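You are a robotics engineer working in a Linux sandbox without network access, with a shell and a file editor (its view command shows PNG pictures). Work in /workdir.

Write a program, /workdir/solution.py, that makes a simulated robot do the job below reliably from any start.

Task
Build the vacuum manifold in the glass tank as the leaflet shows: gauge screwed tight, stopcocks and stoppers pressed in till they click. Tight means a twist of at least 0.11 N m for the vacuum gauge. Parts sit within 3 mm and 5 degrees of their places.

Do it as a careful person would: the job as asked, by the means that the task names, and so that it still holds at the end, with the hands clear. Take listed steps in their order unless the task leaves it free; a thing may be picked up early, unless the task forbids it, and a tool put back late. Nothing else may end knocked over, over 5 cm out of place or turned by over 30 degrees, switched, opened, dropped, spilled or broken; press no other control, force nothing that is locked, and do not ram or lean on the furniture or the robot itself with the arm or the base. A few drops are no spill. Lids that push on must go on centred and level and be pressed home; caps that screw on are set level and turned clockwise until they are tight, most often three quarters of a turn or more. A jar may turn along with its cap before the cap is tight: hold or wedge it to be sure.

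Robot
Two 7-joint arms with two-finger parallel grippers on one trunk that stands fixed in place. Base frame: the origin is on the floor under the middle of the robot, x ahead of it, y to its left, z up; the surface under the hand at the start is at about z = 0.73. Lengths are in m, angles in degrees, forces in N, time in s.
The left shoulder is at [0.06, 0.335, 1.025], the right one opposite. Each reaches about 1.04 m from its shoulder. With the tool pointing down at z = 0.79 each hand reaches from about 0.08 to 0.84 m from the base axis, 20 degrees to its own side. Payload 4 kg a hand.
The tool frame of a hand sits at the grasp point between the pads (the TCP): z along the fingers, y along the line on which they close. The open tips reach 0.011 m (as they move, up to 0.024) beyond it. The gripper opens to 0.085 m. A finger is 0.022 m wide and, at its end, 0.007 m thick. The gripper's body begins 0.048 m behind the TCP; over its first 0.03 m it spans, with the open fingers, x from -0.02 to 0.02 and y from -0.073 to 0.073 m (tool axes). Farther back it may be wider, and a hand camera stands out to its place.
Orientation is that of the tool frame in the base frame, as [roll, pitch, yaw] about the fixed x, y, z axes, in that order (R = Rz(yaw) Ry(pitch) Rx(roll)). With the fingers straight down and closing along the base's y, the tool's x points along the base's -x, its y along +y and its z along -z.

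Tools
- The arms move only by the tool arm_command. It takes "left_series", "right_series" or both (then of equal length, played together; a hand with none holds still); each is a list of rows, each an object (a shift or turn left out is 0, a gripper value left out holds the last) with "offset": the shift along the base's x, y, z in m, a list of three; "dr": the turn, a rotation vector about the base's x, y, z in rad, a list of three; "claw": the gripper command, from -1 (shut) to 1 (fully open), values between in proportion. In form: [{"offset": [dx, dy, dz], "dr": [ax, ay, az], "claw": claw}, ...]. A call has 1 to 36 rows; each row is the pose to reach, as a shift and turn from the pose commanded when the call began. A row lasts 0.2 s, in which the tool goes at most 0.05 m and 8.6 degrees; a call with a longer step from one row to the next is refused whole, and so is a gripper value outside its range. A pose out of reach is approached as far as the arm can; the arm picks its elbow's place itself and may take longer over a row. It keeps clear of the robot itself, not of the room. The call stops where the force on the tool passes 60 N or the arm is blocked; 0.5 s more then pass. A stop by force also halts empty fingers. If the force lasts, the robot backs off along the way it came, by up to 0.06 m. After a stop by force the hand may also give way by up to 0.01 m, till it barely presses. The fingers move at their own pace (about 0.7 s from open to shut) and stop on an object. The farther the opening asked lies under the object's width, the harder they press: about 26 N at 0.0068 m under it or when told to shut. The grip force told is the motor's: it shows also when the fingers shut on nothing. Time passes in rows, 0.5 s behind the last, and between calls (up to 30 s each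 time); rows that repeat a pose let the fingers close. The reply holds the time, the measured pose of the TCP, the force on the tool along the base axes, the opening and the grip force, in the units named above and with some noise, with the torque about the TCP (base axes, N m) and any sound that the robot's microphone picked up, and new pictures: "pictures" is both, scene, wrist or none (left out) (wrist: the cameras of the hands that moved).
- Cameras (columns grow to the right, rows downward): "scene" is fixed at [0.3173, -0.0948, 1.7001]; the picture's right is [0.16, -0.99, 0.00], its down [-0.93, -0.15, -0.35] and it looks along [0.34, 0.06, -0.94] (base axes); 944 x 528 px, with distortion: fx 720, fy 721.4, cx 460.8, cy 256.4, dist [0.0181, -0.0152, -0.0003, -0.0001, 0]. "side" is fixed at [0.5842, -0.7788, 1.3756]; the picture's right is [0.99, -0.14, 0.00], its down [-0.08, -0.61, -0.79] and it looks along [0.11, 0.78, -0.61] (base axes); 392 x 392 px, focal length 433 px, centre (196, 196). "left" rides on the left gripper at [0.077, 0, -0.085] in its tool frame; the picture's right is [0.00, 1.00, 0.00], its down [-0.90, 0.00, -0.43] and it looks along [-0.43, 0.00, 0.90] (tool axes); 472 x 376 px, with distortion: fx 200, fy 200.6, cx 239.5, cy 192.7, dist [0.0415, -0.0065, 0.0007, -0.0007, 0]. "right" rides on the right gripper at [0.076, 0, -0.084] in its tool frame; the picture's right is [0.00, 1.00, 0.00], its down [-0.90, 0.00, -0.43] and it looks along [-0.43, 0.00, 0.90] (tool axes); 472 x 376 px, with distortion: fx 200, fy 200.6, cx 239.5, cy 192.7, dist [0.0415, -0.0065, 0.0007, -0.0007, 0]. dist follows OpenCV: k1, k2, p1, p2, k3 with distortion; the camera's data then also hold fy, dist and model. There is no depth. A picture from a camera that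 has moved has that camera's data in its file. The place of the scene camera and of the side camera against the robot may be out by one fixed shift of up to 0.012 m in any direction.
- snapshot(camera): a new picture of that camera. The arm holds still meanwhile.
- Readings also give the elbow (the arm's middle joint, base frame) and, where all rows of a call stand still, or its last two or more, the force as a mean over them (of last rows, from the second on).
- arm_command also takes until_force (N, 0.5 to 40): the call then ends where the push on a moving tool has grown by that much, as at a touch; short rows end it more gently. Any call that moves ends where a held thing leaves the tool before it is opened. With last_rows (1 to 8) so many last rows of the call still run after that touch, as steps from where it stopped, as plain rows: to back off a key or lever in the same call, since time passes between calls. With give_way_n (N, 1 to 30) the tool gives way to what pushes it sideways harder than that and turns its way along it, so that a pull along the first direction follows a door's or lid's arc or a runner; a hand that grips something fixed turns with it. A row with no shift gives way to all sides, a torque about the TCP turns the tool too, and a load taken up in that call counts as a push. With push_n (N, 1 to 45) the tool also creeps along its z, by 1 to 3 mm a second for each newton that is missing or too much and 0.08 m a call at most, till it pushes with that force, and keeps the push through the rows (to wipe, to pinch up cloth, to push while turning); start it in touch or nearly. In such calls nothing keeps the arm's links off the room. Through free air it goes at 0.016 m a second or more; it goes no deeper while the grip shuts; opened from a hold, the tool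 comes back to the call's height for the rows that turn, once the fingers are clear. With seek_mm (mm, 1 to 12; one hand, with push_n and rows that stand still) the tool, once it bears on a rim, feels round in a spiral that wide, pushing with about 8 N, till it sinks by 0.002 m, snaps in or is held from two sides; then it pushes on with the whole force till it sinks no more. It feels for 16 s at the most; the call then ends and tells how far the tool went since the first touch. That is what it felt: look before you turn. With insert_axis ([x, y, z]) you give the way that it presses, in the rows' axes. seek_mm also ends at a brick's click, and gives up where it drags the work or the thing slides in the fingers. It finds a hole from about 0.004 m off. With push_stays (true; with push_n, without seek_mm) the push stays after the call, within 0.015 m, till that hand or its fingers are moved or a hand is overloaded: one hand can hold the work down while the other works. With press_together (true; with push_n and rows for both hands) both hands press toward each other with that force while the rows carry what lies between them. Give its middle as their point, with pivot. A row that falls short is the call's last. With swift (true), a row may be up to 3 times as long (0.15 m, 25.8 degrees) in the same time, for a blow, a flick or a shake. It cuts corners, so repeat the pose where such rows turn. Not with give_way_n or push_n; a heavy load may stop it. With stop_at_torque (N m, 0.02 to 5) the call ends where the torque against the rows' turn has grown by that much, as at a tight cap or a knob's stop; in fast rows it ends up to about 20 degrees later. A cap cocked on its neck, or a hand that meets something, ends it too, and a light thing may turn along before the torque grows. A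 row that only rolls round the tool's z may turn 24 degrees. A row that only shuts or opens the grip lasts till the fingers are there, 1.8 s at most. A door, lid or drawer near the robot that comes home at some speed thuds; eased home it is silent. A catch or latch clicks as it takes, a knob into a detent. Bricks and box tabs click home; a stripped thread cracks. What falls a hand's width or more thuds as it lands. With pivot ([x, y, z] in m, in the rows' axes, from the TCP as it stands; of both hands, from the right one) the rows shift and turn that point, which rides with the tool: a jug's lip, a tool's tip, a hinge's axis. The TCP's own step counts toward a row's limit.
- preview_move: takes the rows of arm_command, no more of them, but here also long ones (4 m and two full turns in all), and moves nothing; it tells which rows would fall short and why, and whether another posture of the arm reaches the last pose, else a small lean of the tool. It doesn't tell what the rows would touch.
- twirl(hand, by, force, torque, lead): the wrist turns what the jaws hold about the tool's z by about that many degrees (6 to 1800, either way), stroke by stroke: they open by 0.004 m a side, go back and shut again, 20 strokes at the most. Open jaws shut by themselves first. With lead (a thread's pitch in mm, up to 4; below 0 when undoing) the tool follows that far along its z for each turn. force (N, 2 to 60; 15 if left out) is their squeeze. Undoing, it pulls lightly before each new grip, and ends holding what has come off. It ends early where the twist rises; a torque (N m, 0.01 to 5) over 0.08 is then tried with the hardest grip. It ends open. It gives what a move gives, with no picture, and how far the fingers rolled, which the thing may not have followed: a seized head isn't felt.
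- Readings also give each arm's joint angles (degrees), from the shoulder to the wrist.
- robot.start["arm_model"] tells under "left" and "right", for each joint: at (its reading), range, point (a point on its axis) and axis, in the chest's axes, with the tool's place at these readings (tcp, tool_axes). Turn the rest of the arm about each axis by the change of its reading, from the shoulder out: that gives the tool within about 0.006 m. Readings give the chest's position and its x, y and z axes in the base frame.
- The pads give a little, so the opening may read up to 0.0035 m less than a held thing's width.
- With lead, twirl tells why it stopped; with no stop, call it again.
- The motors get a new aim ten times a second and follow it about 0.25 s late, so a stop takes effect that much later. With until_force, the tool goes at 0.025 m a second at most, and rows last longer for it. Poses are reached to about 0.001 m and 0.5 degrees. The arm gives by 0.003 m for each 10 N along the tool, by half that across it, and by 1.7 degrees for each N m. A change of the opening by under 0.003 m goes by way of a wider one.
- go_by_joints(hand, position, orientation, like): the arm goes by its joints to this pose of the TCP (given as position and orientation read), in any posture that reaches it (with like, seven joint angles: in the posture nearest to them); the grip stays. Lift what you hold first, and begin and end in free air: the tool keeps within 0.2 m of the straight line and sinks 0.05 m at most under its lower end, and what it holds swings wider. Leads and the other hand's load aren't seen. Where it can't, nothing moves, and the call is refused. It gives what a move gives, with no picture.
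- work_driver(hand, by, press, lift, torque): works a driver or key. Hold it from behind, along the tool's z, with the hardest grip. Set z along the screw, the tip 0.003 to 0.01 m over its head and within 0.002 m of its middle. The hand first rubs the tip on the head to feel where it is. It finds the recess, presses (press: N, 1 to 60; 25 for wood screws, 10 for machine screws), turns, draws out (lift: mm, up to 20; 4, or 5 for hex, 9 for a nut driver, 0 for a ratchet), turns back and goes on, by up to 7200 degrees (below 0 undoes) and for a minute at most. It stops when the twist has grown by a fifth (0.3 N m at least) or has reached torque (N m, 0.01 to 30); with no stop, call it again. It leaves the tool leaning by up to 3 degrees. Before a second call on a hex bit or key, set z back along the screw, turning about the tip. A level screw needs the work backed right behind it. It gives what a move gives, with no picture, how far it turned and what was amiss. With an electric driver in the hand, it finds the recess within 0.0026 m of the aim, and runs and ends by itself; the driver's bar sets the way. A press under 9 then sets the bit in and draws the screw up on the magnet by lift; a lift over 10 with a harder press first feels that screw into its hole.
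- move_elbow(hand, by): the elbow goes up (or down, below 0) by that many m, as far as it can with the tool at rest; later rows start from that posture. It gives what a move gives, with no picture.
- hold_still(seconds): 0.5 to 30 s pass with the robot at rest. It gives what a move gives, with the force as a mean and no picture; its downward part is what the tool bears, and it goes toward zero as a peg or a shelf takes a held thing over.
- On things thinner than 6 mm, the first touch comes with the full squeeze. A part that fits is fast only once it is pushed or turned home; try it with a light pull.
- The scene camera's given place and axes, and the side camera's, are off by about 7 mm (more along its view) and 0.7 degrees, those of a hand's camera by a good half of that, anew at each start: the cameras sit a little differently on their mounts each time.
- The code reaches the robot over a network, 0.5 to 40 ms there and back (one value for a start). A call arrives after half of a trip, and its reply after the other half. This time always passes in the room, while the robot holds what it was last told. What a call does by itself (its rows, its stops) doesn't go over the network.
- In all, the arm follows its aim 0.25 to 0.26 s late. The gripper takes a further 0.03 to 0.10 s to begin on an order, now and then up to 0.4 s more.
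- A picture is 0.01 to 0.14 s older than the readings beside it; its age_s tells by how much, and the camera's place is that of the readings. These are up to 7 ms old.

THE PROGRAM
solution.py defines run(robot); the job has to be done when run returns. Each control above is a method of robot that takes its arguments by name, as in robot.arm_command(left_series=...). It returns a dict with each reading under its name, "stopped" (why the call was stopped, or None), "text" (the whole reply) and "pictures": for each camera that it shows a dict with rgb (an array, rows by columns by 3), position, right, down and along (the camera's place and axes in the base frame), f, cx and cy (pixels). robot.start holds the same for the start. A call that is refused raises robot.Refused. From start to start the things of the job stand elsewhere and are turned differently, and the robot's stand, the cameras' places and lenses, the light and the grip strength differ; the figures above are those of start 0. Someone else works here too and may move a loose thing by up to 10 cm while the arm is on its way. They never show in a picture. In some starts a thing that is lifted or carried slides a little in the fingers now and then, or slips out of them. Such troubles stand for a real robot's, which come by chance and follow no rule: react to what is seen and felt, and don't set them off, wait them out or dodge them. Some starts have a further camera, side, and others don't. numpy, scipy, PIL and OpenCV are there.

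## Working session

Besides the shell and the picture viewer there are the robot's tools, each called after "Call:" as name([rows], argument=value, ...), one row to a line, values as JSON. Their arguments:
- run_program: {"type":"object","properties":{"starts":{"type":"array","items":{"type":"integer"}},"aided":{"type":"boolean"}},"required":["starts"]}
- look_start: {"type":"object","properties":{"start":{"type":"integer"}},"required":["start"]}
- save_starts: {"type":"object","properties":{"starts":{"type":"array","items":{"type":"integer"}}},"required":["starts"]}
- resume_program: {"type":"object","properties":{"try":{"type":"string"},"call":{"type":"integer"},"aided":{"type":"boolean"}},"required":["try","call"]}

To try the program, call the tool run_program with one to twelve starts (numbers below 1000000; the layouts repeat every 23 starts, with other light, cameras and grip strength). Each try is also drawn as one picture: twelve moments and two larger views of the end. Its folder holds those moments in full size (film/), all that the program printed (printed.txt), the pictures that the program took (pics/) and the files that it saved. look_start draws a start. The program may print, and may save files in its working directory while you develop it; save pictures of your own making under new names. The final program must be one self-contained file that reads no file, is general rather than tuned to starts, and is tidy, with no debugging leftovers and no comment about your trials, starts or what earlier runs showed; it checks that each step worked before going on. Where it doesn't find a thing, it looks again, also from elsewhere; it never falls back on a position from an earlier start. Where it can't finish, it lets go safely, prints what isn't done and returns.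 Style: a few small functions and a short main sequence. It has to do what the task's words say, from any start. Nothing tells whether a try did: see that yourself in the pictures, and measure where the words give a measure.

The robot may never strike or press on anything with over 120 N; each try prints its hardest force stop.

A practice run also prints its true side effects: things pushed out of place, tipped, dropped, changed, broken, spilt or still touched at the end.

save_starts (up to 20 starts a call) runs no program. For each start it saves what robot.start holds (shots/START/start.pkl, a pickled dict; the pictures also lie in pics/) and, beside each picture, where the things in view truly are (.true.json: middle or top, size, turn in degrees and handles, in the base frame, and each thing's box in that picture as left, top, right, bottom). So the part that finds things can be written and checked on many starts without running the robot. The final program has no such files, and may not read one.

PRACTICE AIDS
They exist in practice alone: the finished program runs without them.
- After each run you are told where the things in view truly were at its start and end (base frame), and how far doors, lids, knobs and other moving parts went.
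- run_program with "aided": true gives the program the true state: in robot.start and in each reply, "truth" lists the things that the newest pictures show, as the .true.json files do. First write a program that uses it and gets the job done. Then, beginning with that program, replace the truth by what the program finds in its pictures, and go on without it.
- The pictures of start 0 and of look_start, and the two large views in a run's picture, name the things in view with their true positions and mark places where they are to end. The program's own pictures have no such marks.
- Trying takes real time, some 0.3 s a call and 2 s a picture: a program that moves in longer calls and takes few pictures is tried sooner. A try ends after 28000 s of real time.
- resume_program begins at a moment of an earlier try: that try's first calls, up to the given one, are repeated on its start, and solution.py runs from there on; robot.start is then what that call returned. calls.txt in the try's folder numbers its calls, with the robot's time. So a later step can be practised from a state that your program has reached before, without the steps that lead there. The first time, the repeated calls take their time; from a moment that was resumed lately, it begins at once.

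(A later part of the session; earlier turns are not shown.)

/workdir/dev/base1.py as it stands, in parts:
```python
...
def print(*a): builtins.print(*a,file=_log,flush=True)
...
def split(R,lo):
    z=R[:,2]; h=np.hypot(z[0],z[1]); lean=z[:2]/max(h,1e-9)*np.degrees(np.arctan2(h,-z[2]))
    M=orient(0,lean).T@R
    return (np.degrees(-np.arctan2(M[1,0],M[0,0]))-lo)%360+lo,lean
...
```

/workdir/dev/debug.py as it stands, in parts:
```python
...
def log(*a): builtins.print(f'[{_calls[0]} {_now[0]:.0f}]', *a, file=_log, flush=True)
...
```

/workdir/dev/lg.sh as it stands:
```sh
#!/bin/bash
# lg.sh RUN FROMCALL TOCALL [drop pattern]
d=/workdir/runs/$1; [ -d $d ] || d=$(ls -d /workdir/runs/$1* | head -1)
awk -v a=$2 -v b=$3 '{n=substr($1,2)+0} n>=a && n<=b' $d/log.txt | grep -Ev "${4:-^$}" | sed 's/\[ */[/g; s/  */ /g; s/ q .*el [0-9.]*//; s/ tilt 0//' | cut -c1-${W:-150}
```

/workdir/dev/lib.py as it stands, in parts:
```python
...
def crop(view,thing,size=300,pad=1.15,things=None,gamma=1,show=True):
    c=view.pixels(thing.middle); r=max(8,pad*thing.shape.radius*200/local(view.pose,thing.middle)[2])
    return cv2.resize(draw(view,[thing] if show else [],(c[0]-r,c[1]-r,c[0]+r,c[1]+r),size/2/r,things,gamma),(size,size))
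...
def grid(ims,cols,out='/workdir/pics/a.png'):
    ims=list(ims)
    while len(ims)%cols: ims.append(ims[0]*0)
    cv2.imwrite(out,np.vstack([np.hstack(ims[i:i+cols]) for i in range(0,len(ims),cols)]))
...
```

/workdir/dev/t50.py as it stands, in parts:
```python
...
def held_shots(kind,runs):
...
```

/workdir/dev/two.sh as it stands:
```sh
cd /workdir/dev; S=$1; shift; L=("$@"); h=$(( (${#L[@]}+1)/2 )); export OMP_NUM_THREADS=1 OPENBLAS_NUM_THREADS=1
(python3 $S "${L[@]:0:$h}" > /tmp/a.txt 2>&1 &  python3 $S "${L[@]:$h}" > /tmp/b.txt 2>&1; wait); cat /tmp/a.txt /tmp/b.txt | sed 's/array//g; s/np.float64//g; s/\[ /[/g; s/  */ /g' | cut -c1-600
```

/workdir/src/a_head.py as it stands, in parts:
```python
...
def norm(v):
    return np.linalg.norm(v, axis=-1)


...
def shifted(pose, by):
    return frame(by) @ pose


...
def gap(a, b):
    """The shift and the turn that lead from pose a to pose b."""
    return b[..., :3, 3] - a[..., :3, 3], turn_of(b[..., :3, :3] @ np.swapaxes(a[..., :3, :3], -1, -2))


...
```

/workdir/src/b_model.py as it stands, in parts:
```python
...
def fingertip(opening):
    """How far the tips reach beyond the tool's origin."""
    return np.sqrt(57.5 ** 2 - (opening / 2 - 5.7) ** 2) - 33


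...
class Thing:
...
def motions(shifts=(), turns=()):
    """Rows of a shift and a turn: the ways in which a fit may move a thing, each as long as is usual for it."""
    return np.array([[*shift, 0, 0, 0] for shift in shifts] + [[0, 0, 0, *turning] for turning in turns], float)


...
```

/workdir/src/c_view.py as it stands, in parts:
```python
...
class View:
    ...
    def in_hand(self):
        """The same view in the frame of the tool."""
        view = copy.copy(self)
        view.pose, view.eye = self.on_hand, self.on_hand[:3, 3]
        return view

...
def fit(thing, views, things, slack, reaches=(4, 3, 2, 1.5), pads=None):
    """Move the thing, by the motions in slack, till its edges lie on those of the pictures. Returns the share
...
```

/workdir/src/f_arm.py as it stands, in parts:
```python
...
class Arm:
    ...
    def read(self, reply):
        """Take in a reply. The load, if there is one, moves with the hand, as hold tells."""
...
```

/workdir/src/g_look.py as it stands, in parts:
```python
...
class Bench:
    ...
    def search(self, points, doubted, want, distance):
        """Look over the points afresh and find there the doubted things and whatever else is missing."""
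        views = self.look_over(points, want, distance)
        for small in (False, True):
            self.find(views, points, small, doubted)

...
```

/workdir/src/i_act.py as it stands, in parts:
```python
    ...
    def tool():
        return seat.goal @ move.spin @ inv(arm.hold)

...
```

```bash
cd /workdir; cat src/b_model.py
```

```text
# ---------------------------------------------------------------- shapes of the parts

Solid = namedtuple('Solid', 'round middle half colour')
UNSEEN = ('glass', 'bevel')
CLEAR = (*UNSEEN, 'tube')
DIRECTIONS = unit(heading(np.arange(300) * 137.5) + Z * np.tan(np.arcsin(np.linspace(-0.997, 0.997, 300)))[:, None])


def rod(width, low, high, colour):
    return Solid(True, Z * (low + high) / 2, np.array([width, width, high - low]) / 2, colour)


def block(length, width, low, high, colour, x=0, y=0):
    return Solid(False, np.array([x, y, (low + high) / 2]), np.array([length, width, high - low]) / 2, colour)


def walls(length, width, thick, low, high, colour):
    return [part for s in (-1, 1) for part in (
        block(length, thick, low, high, colour, y=s * (width - thick) / 2),
        block(thick, width, low, high, colour, x=s * (length - thick) / 2))]


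def distance_to(solid, points):
    out = np.abs(points - solid.middle)
    if solid.round:
        out = np.stack([norm(out[..., :2]), out[..., 2]], -1) - solid.half[1:]
    else:
        out = out - solid.half
    return norm(np.maximum(out, 0)) + np.minimum(out.max(-1), 0)


def ray_hit(solid, origin, rays):
    """How far along each ray it enters the solid; infinite for a miss."""
    o, d = origin - solid.middle, np.where(np.abs(rays) < 1e-9, 1e-9, rays)
    enter, leave = (-np.sign(d) * solid.half - o) / d, (np.sign(d) * solid.half - o) / d
    enter, leave = enter.max(-1), leave.min(-1)
    if solid.round:
        a, b = np.sum(d[:, :2] ** 2, -1), d[:, :2] @ o[:2]
        root = np.sqrt(np.maximum(b * b - a * (o[:2] @ o[:2] - solid.half[0] ** 2), 0))
        enter, leave = np.maximum(enter, (-b - root) / a), np.minimum(leave, (-b + root) / a)
    return np.where((enter < leave) & (enter > 0), enter, np.inf)


def ring(radius, step):
    return heading(np.linspace(0, 360, max(8, int(6.3 * radius / step)), endpoint=False))


def edges_of(solid, step):
    """Rows of a point on an edge and the outward normals of the two faces that meet there."""
    if solid.round:
        return [(solid.middle + out * solid.half + Z * s * solid.half, out, Z * s)
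                for s in (-1, 1) for out in ring(solid.half[0], step)]
    rows = []
    for (a, b, along), s, t in itertools.product(((X, Y, Z), (Y, Z, X), (Z, X, Y)), (-1, 1), (-1, 1)):
        for u in spread(-1, 1, step / (solid.half @ along))[1:-1]:
            rows.append((solid.middle + (s * a + t * b + u * along) * solid.half, s * a, t * b))
    return rows


def skin_of(solid, step):
    """Rows of a point on the surface and the outward normal there."""
    if solid.round:
        sides = [(solid.middle + (out + Z * u) * solid.half, out) for out in ring(solid.half[0], step)
                 for u in spread(-1, 1, step / solid.half[2])]
        return sides + [(solid.middle + (out * r + Z * s) * solid.half, Z * s) for s in (-1, 1)
                        for r in spread(0, 1, step / solid.half[0])[1:] for out in ring(r * solid.half[0], step)]
    cells = lattice(*[spread(-1, 1, step / half) for half in solid.half])
    return [(solid.middle + cell * solid.half, out) for out in np.r_[np.eye(3), -np.eye(3)]
            for cell in cells[cells @ out > 0.999]]


class Shape:
    """Solids stacked along z from the foot, and holes (x, y, z, width) that show as circles."""

    def __init__(self, solids, holes=()):
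        self.solids, self.holes = solids, np.reshape(holes, (-1, 4))
        self.opaque = [s for s in solids if s.colour not in CLEAR]
        self.height = max(s.middle[2] + s.half[2] for s in solids)
        self.middle = Z * self.height / 2
        self.radius = max(norm(np.abs(s.middle - self.middle) + s.half * [1, not s.round, 1]) for s in solids)
        self.small = self.radius < 50
        drawn = [s for s in solids if s.colour not in UNSEEN]
        point, a, b = np.moveaxis([row for s in drawn for row in edges_of(s, 2 if self.small else 5)], 1, 0)
        real = self.outside(point + (a - b) * 0.2, drawn) & self.outside(point + (b - a) * 0.2, drawn)
        rims = [(hole[:3] + out * hole[3] / 2, np.cross(Z, out)) for hole in self.holes for out in ring(hole[3] / 2, 3)]
        self.edges = np.concatenate([np.stack([point, np.cross(a, b)], 1)[real], np.reshape(rims, (-1, 2, 3))])
        rows = [(s.colour, *row) for s in solids for row in skin_of(s, 2.5 if self.small else 4)]
        colours, point, out = map(np.array, zip(*rows))
        bare = self.outside(point + out * 0.2, solids)
        self.skin, self.normals, self.colours = point[bare], out[bare], colours[bare]
        telling = ~np.isin(self.colours, (*UNSEEN, 'frit'))
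        for hole in self.holes:
            telling &= (norm(self.skin[:, :2] - hole[:2]) > hole[3] / 2 + 0.5) | (self.skin[:, 2] < hole[2] - 0.1)
        some = np.random.default_rng(0).permutation(np.flatnonzero(telling))[:300]
        self.patches, self.patch_normals, self.patch_colours = self.skin[some], self.normals[some], self.colours[some]

    @staticmethod
    def outside(points, solids):
        return np.all([distance_to(s, points) > 0 for s in solids], 0)

    def facing(self):
        """For each of DIRECTIONS, how much of each patch shows from there."""
        return np.array([np.maximum(self.patch_normals @ way, 0) * ~hidden(way * 400, self.patches, [Thing('', frame(), self)])
                         for way in DIRECTIONS])

    def outline(self, eye):
        """Points and directions of the edges, with the flanks of round solids as seen from the eye."""
        side = unit(np.cross(Z, eye))
        flanks = [(s.middle + (side * sign + Z * u) * s.half, Z) for s in self.solids if s.round
                  for sign in (-1, 1) for u in spread(-1, 1, 2 / s.half[2])[1:-1]]
        return np.moveaxis(np.concatenate([self.edges, np.reshape(flanks, (-1, 2, 3))]), 1, 0)


def cartridge(colour):
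    return Shape([rod(5.6, 0, 11.2, 'tube'), rod(14, 10, 11.2, 'bevel'), rod(16, 11.2, 27.5, 'frit'),
                  rod(16, 27.5, 61.5, 'tube'), rod(19.2, 61.5, 69.8, colour)], [(0, 0, 69.8, 12.4)])


PORTS = (-73, -40, 40, 73)
STAND_ROW = (-54, -18, 18, 54)
STANDS = {'tube stand': 3.5, 'parts stand': 6.7}
CARTRIDGES = ('orange', 'green', 'purple', 'yellow')
SHAPES = {
    'tank': Shape([block(220, 96, 0, 4, 'navy'), *walls(190, 60, 7, 4, 96, 'glass')]),
    'rack': Shape([block(173, 42.4, 0, 46, 'blue'), rod(14, 46, 79.5, 'blue')], [(x, 0, 46, 16.7) for x in PORTS]),
    'gasket': Shape([*walls(190, 60, 10.5, 6, 11, 'dark'), *walls(175, 45, 3, 0, 6, 'dark')]),
    'cover': Shape([block(190, 60, 5, 18, 'white'), block(167, 37, 0, 5, 'white')],
                   [(x, 0, 18, 6) for x in (0, *PORTS)]),
    'tube stand': Shape([block(148.5, 112, 0, 27, 'grey')], [(x, y, 27, 17) for y in (-28, 28) for x in STAND_ROW]),
    'parts stand': Shape([block(148.5, 111, 0, 15, 'grey')],
                         [(x, y, 15, d) for y, d in ((-4.2, 12.6), (-39.2, 6)) for x in STAND_ROW] + [(0, 38, 15, 6)]),
    'tube': Shape([rod(12, 0, 4.5, 'bevel'), rod(16, 4.5, 75, 'tube')]),
    'gauge': Shape([rod(5.6, 0, 8, 'brass'), rod(13.2, 8, 20, 'brass'), rod(32, 20, 23.3, 'dark'),
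                    rod(37.7, 23.3, 39.6, 'dark'), rod(33.8, 39.6, 40, 'white')]),
    'stopcock': Shape([rod(5.6, 0, 9, 'white'), rod(14.5, 9, 33, 'white'), block(3.5, 7, 11.8, 22.2, 'red', y=-9.2)],
                      [(0, 0, 33, 6.6)]),
    'stopper': Shape([rod(10.4, 0, 1.3, 'bevel'), rod(11, 1.3, 8.2, 'dark'), rod(16, 7, 8.2, 'bevel'), rod(17.7, 8.2, 18.6, 'dark')]),
    **{colour: cartridge(colour) for colour in CARTRIDGES},
}


class Hull:
    """A shape that is only ever in the way: its solids and points on them."""
    small, holes = False, ()

    def __init__(self, solids, steps):
        self.solids = self.opaque = solids
        skin = np.array([point for s, step in zip(solids, steps) for point, _ in skin_of(s, step)])
        self.skin = np.unique(skin[np.min([distance_to(s, skin) for s in solids], 0) > -0.1].round(1), axis=0)
        self.middle = (self.skin.min(0) + self.skin.max(0)) / 2
        self.radius = norm(self.skin - self.middle).max()


def fingertip(opening):
    """How far the tips reach beyond the tool's origin."""
    return np.sqrt(57.5 ** 2 - (opening / 2 - 5.7) ** 2) - 33


@functools.cache
def hand_shape(opening):
    tip = fingertip(opening)
    fingers = [block(width, thick, tip - 38, tip - back, 'hand', y=side * (opening + thick) / 2)
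               for width, thick, back in ((22, 7.5, 0), (16, 13, 7), (28, 22, 30)) for side in (-1, 1)]
    body = [block(40, opening + 66, tip - 60, tip - 36, 'hand'), block(40, max(128, opening + 62), -101, tip - 55, 'hand'),
            block(24, 40, -120, -79, 'hand', x=-47), block(39, 30, -115, -80, 'hand', x=81.5),
            block(88, 92, -166, -141, 'hand', x=44), rod(76, -141, -95, 'hand'), rod(94, -360, -141, 'hand')]
    return Hull(fingers + body, [4] * 6 + [8] + [10] * 3 + [14, 14, 20])


class Thing:
    def __init__(self, kind, pose, shape=None):
        self.kind, self.pose, self.shape = kind, pose, shape or SHAPES[kind]
        self.score, self.exact, self.seat = 1, True, None

    @property
    def base(self):
        """The thing that this one has been fitted to."""
        return self.seat and self.seat.footing

    @property
    def skin(self):
        return apply(self.pose, self.shape.skin)

    @property
    def middle(self):
        return apply(self.pose, self.shape.middle)

    def hits(self, eye, rays, solids):
        """For each of these solids, how far from the eye each ray enters it."""
        eye, rays = local(self.pose, eye), rays @ self.pose[:3, :3]
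        return np.reshape([ray_hit(s, eye, rays) for s in solids], (len(solids), len(rays)))


def hidden(eye, points, things):
    """Which of the points the things hide from the eye."""
    rays, far = unit(points - eye), norm(points - eye)
    result = np.zeros(len(points), bool)
    for thing in things:
        near = norm(np.cross(rays, thing.middle - eye)) < thing.shape.radius
        if near.any():
            result[near] |= (thing.hits(eye, rays[near], thing.shape.opaque) < far[near] - 0.7).any(0)
    return result


MARKS = {'gauge': [('white', Z * 40, 32), ('dark', Z * 30, 36), ('brass', Z * 11, 12)],
         'stopcock': [('white', Z * 25, 13), ('red', [0, -10, 17], 7)],
         'stopper': [('dark', Z * 12, 18)], 'tube': [('tube', Z * 37, 18)],
         **{colour: [(colour, Z * 66, 16)] for colour in CARTRIDGES}}
TABLE = 730


def spins(kind, step=15):
    """The turns about its own axis at which a part looks different."""
    return frame(axes=turn(np.outer(range(0, 360 if kind == 'stopcock' else 1, step), Z)))


def set_down(kind, axes):
    return frame(Z * -(SHAPES[kind].skin @ axes[2]).min(), axes)


@functools.cache
def resting_poses(kind):
    """The ways in which a small part can rest on a level surface at z = 0."""
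    poses = [set_down(kind, turn(X * lean) @ spin[:3, :3]) for lean in (0, 180) for spin in spins(kind)]
    rolls = (70, 125, 180, 235, 290) if kind == 'stopcock' else (0,)
    for lean, roll, angle in itertools.product((65, 90) if kind == 'gauge' else (90,), rolls, range(0, 360, 15)):
        poses.append(set_down(kind, turn(Z * angle) @ turn(X * lean) @ turn(Z * roll)))
    return poses


def homes(stand, kind, play=10):
    """The poses, in the stand's frame, in which such a part can stand in its holes with at most this play."""
    skin, poses = SHAPES[kind].skin, []
    for x, y, top, width in stand.shape.holes if stand.kind in STANDS else ():
        out = norm(skin[:, :2]) * 2
        stem = skin[out > width, 2].min(initial=top)
        if stem > 3 and width - out[skin[:, 2] < stem].max() < play:
            poses.append(frame((x, y, max(top - stem, STANDS[stand.kind]))))
    return poses


def family(kind):
    return 'cartridge' if kind in CARTRIDGES else kind


def support(point, things):
    """The height of the surface under a point."""
    falls = [t.hits(point + Z * 5, -Z[None], t.shape.opaque).min(initial=np.inf) for t in things
             if not t.shape.small and t.kind != 'leaflet']
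    return max(TABLE, point[2] + 5 - min(falls, default=np.inf))


def overlap(a, b):
    """Whether a takes up room that b has, leaving aside b's holes."""
    if norm(a.middle - b.middle) > a.shape.radius + b.shape.radius:
        return False
    points = local(b.pose, apply(a.pose, a.shape.skin - a.shape.normals * 2))
    inside = np.min([distance_to(s, points) for s in b.shape.solids], 0) < 0
    for hole in b.shape.holes[:0 if b.shape.small else None]:
        inside &= norm(points[:, :2] - hole[:2]) > hole[3] / 2 + 1
    return inside.mean() > 0.06


def motions(shifts=(), turns=()):
    """Rows of a shift and a turn: the ways in which a fit may move a thing, each as long as is usual for it."""
    return np.array([[*shift, 0, 0, 0] for shift in shifts] + [[0, 0, 0, *turning] for turning in turns], float)


def slack_of(thing):
    """The motions of a thing that rests where it is."""
    axis = thing.pose[:3, 2]
    spin = axis * 15 * (thing.kind == 'stopcock' or not thing.shape.small)
    if abs(axis[2]) > 0.99:
        return motions([X * 10, Y * 10], [spin])
    return motions([X * 10, Y * 10, Z], [Z * 20, np.cross(Z, axis) * 8, spin])
```

```bash
cd /workdir/dev; cat > t56.py <<'EOF'
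from t50 import *
RUNS=['034_start%d'%n for n in (1,2,8,10,12,16)]
DR=np.arange(-7.5,7.6,1.5)
def prof(v,k,h,op):
    pads,up=Z*(fingertip(op)-6),v.tool[2,:3]; r=[]
    spin=h[:3,2]*(5 if k=='stopcock' else 0)
    for d in DR:
        t=Thing(k,shifted(h,-up*d)); s=fit(t,[v.in_hand()],[],motions([X*.3,Y*.15,up*.3],[Y,spin]),pads=pads,reaches=(3,2,1.5)); r.append((s,-(gap(h,t.pose)[0]@up)))
    return np.array(r)
for kind in sys.argv[1:]:
    D=held_shots(kind,RUNS); print(kind,len(D)); 
    P=np.array([prof(*d[2:]) for d in D]); print(' mean',P[:,:,0].mean(0)); print(' best',np.round([p[np.argmax(p[:,0]),1] for p in P],1).tolist())
    print(' gain',np.round([p[:,0].max()-p[5,0] for p in P],2).tolist())
    if kind=='gauge':
        for d,p in zip(D,P): print(d[0],p[:,0])
EOF
bash two.sh t56.py gauge stopcock stopper cartridge tube rack
```

```text
gauge 7
 mean [0.27 0.32 0.38 0.42 0.47 0.71 0.74 0.65 0.5 0.4 0.35]
 best [1.6, 1.0, 4.3, 4.0, 1.2, 1.6, 1.5]
 gain [0.02, 0.02, 0.25, 0.16, 0.04, 0.16, 0.04]
t1 [0.38 0.53 0.61 0.53 0.53 0.78 0.8 0.69 0.44 0.56 0.49]
t2 [0.19 0.13 0.26 0.63 0.7 0.8 0.83 0.44 0.44 0.12 0.19]
t8 [0.12 0.09 0.11 0.19 0.14 0.53 0.5 0.78 0.78 0.48 0.57]
t8 [0.16 0.23 0.22 0.42 0.54 0.64 0.62 0.76 0.8 0.31 0.16]
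10 [0.2 0.2 0.24 0.23 0.49 0.67 0.7 0.57 0.16 0.19 0.15]
12 [0.38 0.45 0.56 0.53 0.32 0.68 0.84 0.69 0.37 0.55 0.43]
16 [0.48 0.57 0.63 0.43 0.6 0.88 0.92 0.61 0.49 0.58 0.48]
stopcock 26
 mean [0.26 0.25 0.28 0.27 0.5 0.68 0.53 0.22 0.23 0.23 0.24]
 best [0.0, 0.1, -6.1, 0.0, -0.1, 1.3, -1.5, -0.0, 0.0, -1.5, 1.4, -0.0, -0.0, -1.4, 1.5, 0.0, 0.1, -0.0, 1.3, 0.0, 1.4, 0.0, 1.3, 0.0, 0.1, -0.0]
 gain [0.0, 0.0, 0.16, 0.0, 0.0, 0.02, 0.35, 0.0, 0.0, 0.08, 0.06, 0.0, 0.0, 0.07, 0.1, 0.0, 0.0, 0.0, 0.06, 0.0, 0.01, 0.0, 0.04, 0.0, 0.0, 0.0]
stopper 22
 mean [0.13 0.14 0.15 0.22 0.51 0.76 0.57 0.2 0.2 0.19 0.17]
 best [0.0, 0.0, -0.0, 4.5, 0.1, -0.0, -0.0, -0.0, -0.1, 0.0, -0.0, -0.0, 1.5, 0.1, 0.0, -0.1, -0.1, 0.0, 0.0, 0.0, 0.0, -0.0]
 gain [0.0, 0.0, 0.0, 0.19, 0.0, 0.0, 0.0, 0.0, 0.0, 0.0, 0.0, 0.0, 0.03, 0.0, 0.0, 0.0, 0.0, 0.0, 0.0, 0.0, 0.0, 0.0]
cartridge 20
 mean [0.24 0.25 0.35 0.36 0.49 0.63 0.55 0.35 0.28 0.25 0.38]
 best [-0.3, 1.2, 0.2, 0.0, -1.5, 0.1, 0.1, -0.0, 0.2, 0.1, 0.1, 0.0, 1.4, -0.0, 1.2, 0.1, 0.0, 1.5, 0.0, 0.0]
 gain [0.0, 0.01, 0.0, 0.0, 0.04, 0.0, 0.0, 0.0, 0.0, 0.0, 0.0, 0.0, 0.01, 0.0, 0.01, 0.0, 0.0, 0.06, 0.0, 0.0]
tube 24
 mean [0.2 0.3 0.38 0.5 0.49 0.61 0.47 0.47 0.37 0.3 0.44]
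 best [0.0, 7.5, -3.0, -4.4, -0.1, 7.5, -0.0, 0.0, -0.1, -0.0, -0.1, -0.1, -0.1, 0.1, -1.6, -0.0, -0.0, -0.1, -0.1, -3.0, -0.1, 5.9, 1.5, 0.1]
 gain [0.0, 0.02, 0.07, 0.08, 0.0, 0.06, 0.0, 0.0, 0.0, 0.0, 0.0, 0.0, 0.0, 0.0, 0.02, 0.0, 0.0, 0.0, 0.0, 0.03, 0.0, 0.05, 0.03, 0.0]
rack 6
 mean [0.21 0.18 0.17 0.22 0.51 0.63 0.61 0.3 0.26 0.2 0.17]
 best [0.1, 1.1, 0.1, 1.3, 1.1, 1.3]
 gain [0.0, 0.01, 0.0, 0.02, 0.02, 0.03]
```

```bash
cd /workdir/dev; cat > t57.py <<'EOF'
exec(open('t56.py').read().split('for kind in')[0])
ims=[]
for kind,lim in (('stopper',.15),('stopcock',.15),('gauge',-1)):
    for d in held_shots(kind,RUNS):
        p=prof(*d[2:])
        if p[:,0].max()-p[5,0]>lim:
            print(kind,d[:2],p[:,0]); v=d[2].in_hand(); t=Thing(d[3],d[4])
            ims.append(crop(v,t,260,1.3))
grid(ims,5)
EOF
python3 t57.py
```

```text
stopper ('t1', 114) [0.55 0.39 0.47 0.5  0.56 0.78 0.97 0.97 0.97 0.81 0.69]
stopcock ('t1', 60) [0.58 0.61 0.54 0.46 0.46 0.45 0.52 0.42 0.44 0.39 0.43]
stopcock ('t2', 56) [0.22 0.19 0.36 0.64 0.81 0.46 0.19 0.19 0.33 0.3  0.23]
gauge ('t1', 51) [0.38 0.53 0.61 0.53 0.53 0.78 0.8  0.69 0.44 0.56 0.49]
gauge ('t2', 51) [0.19 0.13 0.26 0.63 0.7  0.8  0.83 0.44 0.44 0.12 0.19]
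gauge ('t8', 52) [0.12 0.09 0.11 0.19 0.14 0.53 0.5  0.78 0.78 0.48 0.57]
gauge ('t8', 60) [0.16 0.23 0.22 0.42 0.54 0.64 0.62 0.76 0.8  0.31 0.16]
gauge ('10', 46) [0.2  0.2  0.24 0.23 0.49 0.67 0.7  0.57 0.16 0.19 0.15]
gauge ('12', 53) [0.38 0.45 0.56 0.53 0.32 0.68 0.84 0.69 0.37 0.55 0.43]
gauge ('16', 52) [0.48 0.57 0.63 0.43 0.6  0.88 0.92 0.61 0.49 0.58 0.48]
```

View /workdir/pics/a.png

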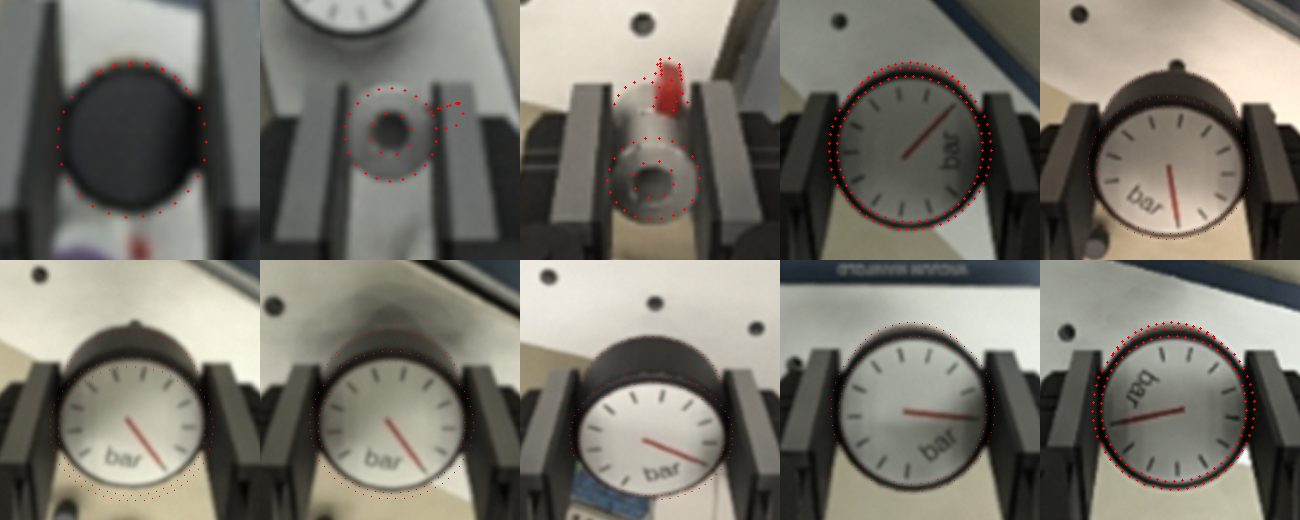

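```bash
cd /workdir; cat > dev/t58.py <<'EOF'
import re,glob
for f in sorted(glob.glob('/workdir/runs/03[2-9]_*/log.txt')):
    n=0;last=None;out=[]
    for l in open(f):
        if 'MOVE' in l: last=None; n+=1
        m=re.search(r'hold (\w+) ([\d.]+).* was T\[([^\]]*)\] tilt (\d+)',l)
        if m:
            v=[float(x) for x in m[3].split()]
            if (abs(v[2])>1.7 or int(m[4])>2) and not last: out.append(f'{l.split()[0]} {m[1]} {m[2]} {v} t{m[4]} {"TAKEN"*("TAKEN" in l)}'); last=1
    print(f.split('/')[-2],n,out)
EOF
python3 dev/t58.py; W=170 bash dev/lg.sh 034_start1 344 382 'snap'; W=170 bash dev/lg.sh 034_start1 470 482 'snap';  W=170 bash dev/lg.sh 034_start16 420 437 'snap'
```

```text
032_start1 13 []
032_start12 2 []
032_start16 1 []
032_start3 9 []
032_start8 1 []
032_start9 7 []
033_start1 19 []
033_start12 32 ['[109 rack 0.14 [-0.5, -0.1, -4.4] t0 TAKEN']
033_start16 18 []
033_start3 25 ['[489 stopcock 0.66 [-0.9, 0.2, 0.4] t3 ']
033_start8 11 []
033_start9 24 []
034_start1 22 []
034_start10 20 []
034_start12 22 []
034_start16 21 []
034_start2 22 []
034_start8 10 ['[248 gauge 0.53 [0.3, 0.8, -3.0] t0 ']
[344 600] l arm 8 until_force=2.5 p [692.5 202.9 887.1] w 14.4 F [-1.2, -1.4, -0.4] Mz 0.0
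[344 600] dab 1 [-0.5 0.7 -3.2] [-0.1 0.1 0. ]
[345 602] left 0.1 off [0.6 0.8] 2
[346 603] l arm 1 p [691.6 203.2 881.8] w 37.0 F [-0.3, -0.7, -0.8] Mz 0.04
[347 604] l arm 5 p [692.9 204.3 927. ] w 37.0 F [0.2, 0.1, -0.5] Mz 0.0
[350 606] l arm 7 p [660.7 229.3 931.1] w 37.0 F [0.1, -0.3, -0.9] Mz 0.02
[353 609] l arm 8 p [675.9 272.6 881.9] w 37.0 F [0.7, -0.9, 0.1] Mz 0.02
[356 611] l arm 8 p [639.7 214. 928.4] w 37.0 F [-0.4, 0.6, 0.5] Mz 0.0
[359 613] l arm 7 p [670.7 247.5 917.1] w 37.0 F [-0.3, 0.2, 0.4] Mz -0.01
[360 613] placed stopcock 0.8 True [0.3 0.8 0. ] [0. 0. 4.5] T?
[361 615] l arm 5 p [691.4 204.7 912. ] w 37.0 F [0.3, -0.4, -0.5] Mz -0.03
[362 615] seen * stopcock 0.97 was 0.75 [0.1 0.1 0. ] -0.7 T?
[363 617] l arm 3 p [690.9 204.2 895.3] w 37.0 F [0.7, 0.2, -0.4] Mz 0.01
[364 618] l arm 5 until_force=4 p [690.3 202.1 880.3] w 37.0 F [-0.1, -0.6, 0.2] Mz 0.03
[365 619] l arm 2 p [691.1 203.6 881.6] w 37.0 F [-0.6, -0.4, 0.4] Mz 0.0
[366 620] l arm 2 p [691.1 203. 880.7] w 37.0 F [0.6, -0.2, -0.1] Mz -0.02
[367 621] l arm 1 p [691. 203. 880.7] w 14.1 F [-0.5, 1.3, 1.0] Mz -0.04
[368 622] l arm 2 push_n=3 p [692.5 202.9 880.4] w 14.1 F [-1.2, 0.7, 2.7] Mz 0.02 heard: pop
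[370 624] l arm 1 p [692.1 202.8 880.9] w 35.9 F [-0.5, -0.4, 0.1] Mz -0.01
[371 626] l arm 5 p [692.4 202.4 926. ] w 35.9 F [-0.7, -0.2, 0.4] Mz 0.02
[374 628] l arm 7 p [662. 230.6 931.2] w 35.9 F [-0.8, -0.1, 0.1] Mz 0.05
[377 630] l arm 8 p [674.8 274.9 881.9] w 35.9 F [-0.1, 0.1, -0.6] Mz 0.02
[380 632] l arm 5 p [687.4 254.1 911. ] w 35.9 F [-0.5, 0.0, 0.4] Mz -0.03
[381 632] placed stopcock 0.86 True [0.5 0.9 0. ] [0. 0. 2.3] T?
[381 632] CHECKPOINT 381
[382 644] l arm 12 p [331.1 459.4 1010.5] w 35.9 F [-0.5, 0.8, -0.4] Mz 0.02
[470 773] l arm 3 until_force=7 p [690.9 220.1 952.6] w 19.3 F [0.3, -0.9, -0.2] Mz 0.0
[470 773] aim orange [689.7 223.3 858. ] 4
[471 774] l arm 2 until_force=7 p [690. 223.2 948.8] w 19.3 F [-0.8, -0.9, 0.1] Mz -0.01
[472 776] l arm 8 until_force=2.5 p [691.6 224. 946.4] w 19.3 F [0.2, 0.6, -0.2] Mz -0.03 stopped in row 7 (left hand): the force on the tool changed 
[472 776] dab 0 [-1.2 2.1 -0.4] [0.3 -0.2 0.1]
[473 777] l arm 2 p [690.1 223.3 949.8] w 19.3 F [-0.7, 1.2, 0.3] Mz 0.0
[474 779] l arm 9 until_force=2.5 p [689.6 222. 942.7] w 19.3 F [-0.4, 2.0, 0.3] Mz 0.03
[474 779] dab 1 [0.6 0.2 -4.1] [0.5 -0.2 0.1]
[475 781] l arm 8 until_force=2.5 p [688.6 222. 937.5] w 18.7 F [0.1, 0.5, 1.2] Mz -0.03 heard: pop stopped in row 7 (left hand): the force on the tool changed 
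[476 783] left -0.3 off [-0.9 -1.2] 4
[477 784] l arm 1 p [688.8 222.3 935.3] w 41.7 F [1.2, 0.0, 0.3] Mz 0.01
[478 786] l arm 5 p [689.3 220. 980.3] w 41.7 F [-0.2, -0.9, -1.0] Mz 0.02
[479 786] placed orange 0.7 True [-0.7 -0.6 0. ] [0. 0. 0.] T[0. 0.4 0.1]
[479 786] CHECKPOINT 479
[480 786] MOVE green [660.5 404. 764.9] 0 left 0.9 lean 0 open 41.4 41.4 to seat
[481 789] l arm 11 p [658.4 407.5 848.7] w 41.7 F [-0.2, 0.6, 0.7] Mz -0.02
[482 789] seen * green 0.74 was 0.69 [-0.2 0. 0. ] 0.0 T[0.7 0. 0.1]
[420 696] r arm 2 p [665.9 -14. 896.1] w 14.3 F [-0.3, -0.8, 0.2] Mz 0.01
[421 697] r arm 2 p [666.4 -15. 897.1] w 14.3 F [0.4, 0.5, -0.5] Mz 0.0
[422 699] r arm 8 until_force=2.5 p [666.4 -14.4 891.1] w 14.3 F [0.1, -0.7, -0.3] Mz 0.0
[422 699] dab 2 [-0.2 -0.7 -3.1] [0.1 0.1 0.1]
[423 701] left 0.0 off [-1.4 -0.2] 2
[424 702] r arm 1 p [665.6 -14.5 886.4] w 36.5 F [-0.3, -0.2, 0.3] Mz -0.04 heard: pop
[425 704] r arm 5 p [664.7 -14.8 931. ] w 36.5 F [0.0, 0.3, -0.1] Mz 0.01
[426 704] placed stopcock 0.73 True [-1.6 -0.6 0. ] [0. 0. 0.7] T?
[427 705] r arm 2 p [665.6 -15.5 914.1] w 36.5 F [0.5, -0.5, -0.3] Mz 0.02
[428 705] seen * stopcock 0.79 was 0.76 [0. -0.2 0. ] 1.3 T?
[429 706] r arm 3 p [665.4 -15.5 894.4] w 36.5 F [0.9, 0.3, 0.0] Mz -0.03
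[430 708] r arm 4 until_force=4 p [666.3 -14.8 883.8] w 36.5 F [0.7, -0.2, 0.7] Mz -0.02
[431 708] r arm 2 p [665.4 -14.9 884.9] w 36.5 F [-0.6, -0.2, -0.4] Mz -0.03
[432 710] r arm 1 p [665.4 -15. 884.9] w 14.4 F [-0.8, 0.4, 0.2] Mz 0.01
[433 710] r arm 2 push_n=3 p [665.7 -15. 884.6] w 14.4 F [-0.4, 0.8, 2.9] Mz -0.01
[435 713] r arm 1 p [665.7 -15. 883.7] w 36.4 F [-0.4, 0.4, -0.4] Mz 0.0
[436 714] r arm 5 p [666.9 -15.8 927.9] w 36.4 F [0.7, 0.6, 0.4] Mz 0.02
[437 714] placed stopcock 0.85 True [-1.2 -0.1 0. ] [0. 0. 0.3] T?
[437 714] CHECKPOINT 437
```

```bash
cd /workdir; for s in 1 2 10 12 16; do echo $s snaps $(grep -o 'heard:.*' runs/034_start$s/log.txt | grep -o snap | wc -l) pops $(grep -o 'heard:.*' runs/034_start$s/log.txt | grep -o pop | wc -l); done; W=190 bash dev/lg.sh 034_start1 522 550 '  snap'
```

```text
1 snaps 10 pops 2
2 snaps 8 pops 0
10 snaps 8 pops 0
12 snaps 10 pops 2
16 snaps 9 pops 1
[522 838] l arm 4 until_force=7 p [686. 111.4 976.6] w 19.1 F [0.6, -0.1, -0.6] Mz 0.03
[523 838] hold purple 0.42 slid 0.45 8.4 change [-0.1 0. 0. ] [-0. -0.1 -0. ] was T[-0.2 0.7 0.1] is T[-0.1 0.7 0.1] tilt 0
[523 838] seen * cover 0.67 was 0.8 [1.8 0.6 0. ] 0.3 T[-2.9 0. 0. ] dyaw -0.5
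[524 840] l arm 3 until_force=7 p [687.7 111.5 954.4] w 19.1 F [-0.2, -0.2, 0.1] Mz 0.01
[524 840] aim purple [687.8 110. 858. ] 4
[525 841] l arm 2 until_force=7 p [687.6 109.4 949.3] w 19.1 F [0.7, -0.3, 0.2] Mz -0.01
[526 842] l arm 2 p [688.1 110.3 950.2] w 19.1 F [1.0, -0.7, 0.3] Mz 0.0
[527 844] l arm 8 until_force=2.5 p [687.3 109. 947.4] w 19.1 F [0.7, -0.2, 0.5] Mz 0.03 stopped in row 8 (left hand): the force on the tool changed 
[527 844] dab 0 [1.5 -0.1 -0.2] [-0.2 -0.1 -0.1]
[528 844] l arm 2 p [688.4 110.7 950.1] w 19.1 F [-0.1, -0.6, -0.2] Mz -0.03
[529 845] l arm 2 p [687.1 110.4 949.7] w 19.1 F [-0.5, -0.6, -0.1] Mz -0.03
[530 846] l arm 2 p [688. 110.2 950.1] w 19.1 F [0.5, 0.3, -0.3] Mz 0.02
[531 848] l arm 8 until_force=2.5 p [686.8 109.9 947.7] w 19.1 F [0.5, 0.6, -0.4] Mz -0.01 stopped in row 6 (left hand): the force on the tool changed 
[531 848] dab 1 [0.6 -0.7 0.1] [-0.2 -0.1 -0.1]
[532 849] l arm 2 p [687.6 110.2 949.6] w 19.1 F [-0.3, 0.4, -0.4] Mz -0.01
[533 850] l arm 2 p [686.8 109.8 950.9] w 19.1 F [0.4, -0.6, -0.3] Mz 0.02
[534 851] l arm 9 until_force=2.5 p [687.4 111.3 947.4] w 19.1 F [-0.1, -0.4, 1.2] Mz 0.04 stopped in row 5 (left hand): the force on the tool changed 
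[534 851] dab 2 [-0.9 -0.2 -0.2] [-0.1 -0. -0.1]
[535 852] l arm 2 p [688.2 109. 950.6] w 19.1 F [0.7, 0.3, 0.4] Mz 0.01
[536 853] l arm 2 p [687.9 110. 950.5] w 19.1 F [0.1, 0.3, 1.7] Mz 0.0
[537 855] l arm 8 until_force=2.5 p [687.3 109.8 947.6] w 19.1 F [0.6, -0.2, 1.1] Mz 0.02 stopped in row 6 (left hand): the force on the tool changed 
[537 855] dab 3 [0.6 -0.2 0. ] [-0.1 -0. -0.1]
[538 856] l arm 2 p [686.9 111.7 950.5] w 19.1 F [-0.3, 0.2, -0.3] Mz 0.03
[539 857] l arm 2 p [687.2 110.9 949.1] w 19.1 F [0.5, -0.6, 0.4] Mz 0.01
[540 858] l arm 7 until_force=2.5 p [688.6 109.9 947.5] w 19.1 F [0.3, 0.2, -0.3] Mz 0.01 stopped in row 4 (left hand): the force on the tool changed 
[540 858] dab 4 [0.5 0.9 -0.1] [-0.1 0. -0.1]
[541 859] l arm 2 p [686.6 109.6 949.5] w 19.1 F [0.3, 0.3, -0.2] Mz 0.07
[542 860] l arm 2 p [687.6 109.8 950.3] w 19.1 F [-0.2, 0.6, 0.1] Mz 0.01
[543 862] l arm 8 until_force=2.5 p [687.6 110. 947.4] w 19.1 F [-0.5, -0.3, 0.3] Mz -0.03 stopped in row 5 (left hand): the force on the tool changed 
[543 862] dab 5 [0.5 -0.1 -0.2] [-0.1 0. -0.1]
[544 870] l arm 3 push_n=5 seek_mm=3 p [684.7 111.8 937.2] w 18.3 F [-0.5, 0.2, 0.3] Mz -0.02 the left tool went since the first touch: [-0.0029, 0.0016, -0.0101] stopped in row 3 (left hand
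[545 871] l arm 3 until_force=2.5 p [684.8 111.8 937.2] w 18.3 F [-0.3, 0.2, 0.6] Mz 0.0 stopped in row 3 (left hand): the force on the tool changed 
[545 871] left -0.4 off [-2.8 1.5] 4
[546 872] l arm 1 p [684.8 111.7 937.2] w 42.3 F [-0.7, -0.3, -0.1] Mz 0.03
[547 874] l arm 5 p [684.4 111.5 982.9] w 42.3 F [-0.4, -0.4, -0.9] Mz 0.02
[548 874] placed purple 0.7 True [-2.4 0.8 0. ] [0. 0. 0.] T[-0.4 0.2 0.1]
[548 874] CHECKPOINT 548
[549 874] MOVE yellow [506.7 353.1 764.9] 0 left 2.3 lean 8 open 41.4 41.4 to seat
[550 878] l arm 13 p [509. 353. 849.8] w 42.3 F [-0.5, 0.8, -0.2] Mz -0.03
```

```bash
cd /workdir; cat > dev/t59.py <<'EOF'
import re,glob,numpy as np,sys
np.set_printoptions(precision=1,suppress=True,linewidth=200)
V=lambda s:np.array([float(x) for x in s.split()])
E={}
for f in sorted(glob.glob('/workdir/runs/%s_*/log.txt'%sys.argv[1])):
    rows=[]
    for l in open(f):
        m=re.search(r'aim (\w+) \[([^\]]*)\]',l)
        if m: cur=[m[1],V(m[2]),0]
        if ' dab ' in l: cur[2]+=1
        if 'seek_mm' in l: cur[2]+=10
        m=re.search(r'left ([-\d.]+) off \[([^\]]*)\]',l)
        if m and cur[1][2]>830 and abs(float(m[1]))<3.5: rows.append((cur[0],cur[1][:2],cur[1][:2]+V(m[2]),cur[2],V(m[2])))
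    s=[]
    for i,(k,aim,P,n,off) in enumerate(rows):
        prev=[r for r in rows[:i] if np.linalg.norm(r[2]-P)<8]
        fam=k if k in('stopcock','stopper','gauge') else 'cart'
        E.setdefault((fam,'aim'),[]).append(np.linalg.norm(off)); E.setdefault((fam,'n'),[]).append(n)
        if prev: E.setdefault((fam,'prev'),[]).append(np.linalg.norm(P-prev[-1][2])); E.setdefault((fam,'both'),[]).append(np.linalg.norm(P-(prev[-1][2]+aim)/2))
for k,v in sorted(E.items()): print(k,len(v),'rms %.2f'%np.sqrt(np.mean(np.square(v))),np.sort(v)[::-1][:14])
EOF
python3 dev/t59.py '03[34]'; grep -h "seen \* cover" runs/034_start{1,2,10,12,16}/log.txt | sed 's/\[ */[/g; s/  */ /g' | awk '{print}' | sed 's/.*cover //; s/was [0-9.]*//; s/tilt 0//' | head -70 | paste - - | cut -c1-150
```

```text
('cart', 'aim') 32 rms 0.90 [3.2 1.5 1.3 1.1 0.9 0.9 0.9 0.9 0.8 0.8 0.8 0.8 0.8 0.7]
('cart', 'both') 32 rms 0.81 [1.5 1.4 1.3 1.3 1.2 1.1 1.1 1.  1.  0.8 0.8 0.8 0.7 0.7]
('cart', 'n') 32 rms 3.40 [16  5  3  3  2  2  2  2  2  2  2  2  2  2]
('cart', 'prev') 32 rms 0.99 [2.  1.7 1.7 1.5 1.4 1.3 1.3 1.2 1.2 1.1 1.1 1.  0.9 0.9]
('gauge', 'aim') 8 rms 1.26 [3.2 0.9 0.9 0.8 0.6 0.1 0.1 0.1]
('gauge', 'n') 8 rms 4.73 [13  2  1  1  1  1  1  1]
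('stopcock', 'aim') 32 rms 0.64 [1.4 1.  1.  1.  0.9 0.9 0.8 0.8 0.8 0.7 0.7 0.6 0.6 0.6]
('stopcock', 'n') 32 rms 1.69 [3 3 3 3 2 2 2 2 2 2 2 2 2 1]
('stopper', 'aim') 31 rms 1.63 [7.6 2.4 1.4 1.4 1.2 1.2 1.2 1.1 1.  1.  0.9 0.9 0.9 0.8]
('stopper', 'both') 30 rms 0.95 [2.5 1.4 1.3 1.3 1.3 1.2 1.1 1.1 1.1 1.  0.9 0.9 0.9 0.8]
('stopper', 'n') 31 rms 1.56 [6 2 2 2 1 1 1 1 1 1 1 1 1 1]
('stopper', 'prev') 30 rms 1.13 [2.6 1.8 1.7 1.6 1.5 1.4 1.4 1.3 1.3 1.3 1.3 1.1 1.  1. ]
1.0  [0.2 0.1 0. ] 0.1 T[-0.2 0. 0. ]  dyaw -0.1	1.0  [0. -0.1 0. ] -0.0 T[-0.2 0.1 0. ]  dyaw -0.0
0.97  [0.8 -1.1 0. ] -0.1 T[-0.2 -0.1 0. ]  dyaw -0.1	0.93  [-0.6 -0. 0. ] 0.4 T[0.4 -0. 0. ]  dyaw -0.5
0.93  [-0.2 -0.4 0. ] -1.0 T[-0.4 0.4 0. ]  dyaw 0.5	0.97  [-0. 0.2 0. ] 0.4 T[-0.4 0.2 0. ]  dyaw 0.0
0.96  [0.1 0.9 0. ] -0.3 T[0.6 0.3 0. ]  dyaw 0.3	0.79  [0.1 -0.1 0. ] -0.2 T[0.5 0.3 0. ]  dyaw 0.5
0.89  [0.5 -0.4 0. ] 0.4 T[-0. -0.3 0. ]  dyaw 0.1	1.0  [-0.4 -0.4 0. ] 0.2 T[-0.6 0.1 0. ]  dyaw -0.1
0.96  [-0. 0.2 0. ] 0.0 T[-0.6 -0.1 0. ]  dyaw -0.1	0.97  [0.5 -0.7 0. ] 0.1 T[-1.1 0.6 0. ]  dyaw -0.2
0.67  [1.8 0.6 0. ] 0.3 T[-2.9 0. 0. ]  dyaw -0.5	0.92  [-2.6 0.8 0. ] -0.5 T[-0.2 0.2 0. ]  dyaw -0.0
0.85  [-0.1 -0. 0. ] 0.0 T[-0.1 0.2 0. ]  dyaw -0.0	1.0  [0.2 0.2 0. ] 0.0 T[-0.1 -0.3 0. ]  dyaw -0.0
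0.97  [0.2 0.1 0. ] -0.1 T[-0.3 -0.4 0. ]  dyaw 0.0	0.77  [0.4 -0.6 0. ] 0.0 T[-0.6 -0.1 0. ]  dyaw 0.3
0.94  [0. -0.5 0. ] 0.1 T[0.4 0.4 0. ]  dyaw 0.2	0.66  [-0.2 0.3 0. ] -1.1 T[-0.5 0.2 0. ]  dyaw 0.3
0.95  [-0. -0.2 0. ] -0.0 T[-0.4 0.3 0. ]  dyaw 0.3	0.94  [0.2 0.4 0. ] 0.0 T[-0.6 -0. 0. ]  dyaw 0.3
0.97  [-0.3 0.2 0. ] 0.0 T[-0.3 -0.2 0. ]  dyaw 0.3	1.0  [0.1 -0.3 0. ] -0.1 T[-0.4 0. 0. ]  dyaw 0.4
1.0  [0.1 -0. 0. ] 0.0 T[-0.5 0.1 0. ]  dyaw 0.3	1.0  [0.2 0.1 0. ] 0.0 T[-0.6 -0. 0. ]  dyaw 0.3
0.97  [-0.1 -0.1 0. ] -0.0 T[-0.5 0.1 0. ]  dyaw 0.4	0.86  [0.2 0.2 0. ] -0.1 T[-0.8 -0.2 0. ]  dyaw 0.5
0.96  [-0.1 -0.7 0. ] 0.2 T[-0.7 0.6 0. ]  dyaw 0.3	0.61  [-0.3 0.9 0. ] -0.0 T[-0.4 -0.3 0. ]  dyaw 0.3
1.0  [0.3 -0.1 0. ] 0.1 T[-0.2 0. 0. ]  dyaw -0.0	0.96  [-0.1 -0. 0. ] 0.0 T[-0.1 0. 0. ]  dyaw -0.1
0.87  [-0.1 0.7 0. ] -0.2 T[0.3 -0.5 0. ]  dyaw -0.5	0.9  [-1.8 -2.5 0. ] 0.2 T[0.1 0. 0. ]  dyaw 0.3
0.92  [0.3 0.1 0. ] -0.3 T[-0.1 -0. 0. ]  dyaw -0.4	1.0  [0.1 1.1 0. ] 0.0 T[-0.2 -0.1 0. ]  dyaw -0.4
0.86  [0.1 0.2 0. ] 0.2 T[-0.4 -0.3 0. ]  dyaw 0.3	nan  [0. 0. 0.] 0.0 T[-0.4 -0.3 0. ]  dyaw 0.3
0.64  [-0.3 -0.6 0. ] 0.1 T[-0.1 0.4 0. ]  dyaw 0.3	0.92  [-0.1 -0. 0. ] -0.2 T[0. 0.4 0. ]  dyaw -0.5
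0.97  [0.6 -0.4 0. ] -0.4 T[-0.6 0.8 0. ]  dyaw -0.1	1.0  [-0.1 0.8 0. ] 0.4 T[-0.5 0. 0. ]  dyaw -0.5
1.0  [-0.3 0. 0. ] 0.0 T[-0.1 -0. 0. ]  dyaw -0.5	1.0  [0.2 -0. 0. ] -0.1 T[-0.4 -0. 0. ]  dyaw -0.5
1.0  [-0.3 -0.4 0. ] -0.0 T[-0.1 0.4 0. ]  dyaw -0.4	1.0  [-0. -0.5 0. ] 0.1 T[-0.6 -0.1 0. ]  dyaw 0.1
1.0  [0. 0. 0.] -0.0 T[-0.6 -0.2 0. ]  dyaw 0.1	0.98  [-0.6 1.1 0. ] -0.2 T[-0.6 0.5 0. ]  dyaw -0.2
0.89  [-0.1 0.2 0. ] 0.2 T[-0.4 0.3 0. ]  dyaw 0.5	0.88  [-0.1 -0. 0. ] -0.3 T[0.6 0.3 0. ]  dyaw -0.1
0.68  [0.3 0.1 0. ] -0.0 T[0.3 0.1 0. ]  dyaw -0.1	1.0  [0. -0.3 0. ] 0.0 T[0.3 0.4 0. ]  dyaw -0.1
0.61  [-0.1 0.1 0. ] 0.3 T[-0.6 0.3 0. ]  dyaw -0.4	0.87  [0. -0.2 0. ] -0.3 T[0.4 0.6 0. ]  dyaw -0.0
0.97  [0.1 0.2 0. ] 0.1 T[0.3 0.4 0. ]  dyaw -0.2	0.95  [-0.2 -0.1 0. ] -0.1 T[0.4 0.4 0. ]  dyaw -0.1
0.61  [0.4 0.2 0. ] 0.1 T[0. 0.2 0. ]  dyaw -0.2	0.58  [-0.1 -0.2 0. ] -0.0 T[0.1 0.4 0. ]  dyaw -0.1
1.0  [0.2 -0.1 0. ] 0.0 T[-0.1 0.5 0. ]  dyaw -0.1	0.97  [-0.5 0.2 0. ] -0.1 T[0.3 0.3 0. ]  dyaw -0.0
1.0  [-0. -0.2 0. ] -0.1 T[0.3 0.6 0. ]  dyaw -0.1	0.95  [-0.1 0.2 0. ] -0.0 T[0.4 0.4 0. ]  dyaw -0.1
0.97  [-0. 0.7 0. ] 0.0 T[-0.2 0.4 0. ]  dyaw 0.2	0.99  [0.6 0.8 0. ] -0.0 T[0.2 -0.4 0. ]  dyaw 0.2
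0.94  [-0.7 -0.2 0. ] -0.6 T[-0.1 -0.1 0. ]  dyaw -0.2	0.89  [-0.1 0.2 0. ] 0.6 T[-0. -0.3 0. ]  dyaw 0.2
0.97  [-0. -0.3 0. ] -0.0 T[0. -0. 0.]  dyaw 0.2	1.0  [0.2 -0.7 0. ] 0.2 T[-0.2 0.7 0. ]  dyaw 0.0
1.0  [-0.6 -0.3 0. ] -0.5 T[-0.6 0. 0. ]  dyaw 0.5	1.0  [-0.3 -0.1 0. ] 0.1 T[0.7 0.1 0. ]  dyaw 0.5
```

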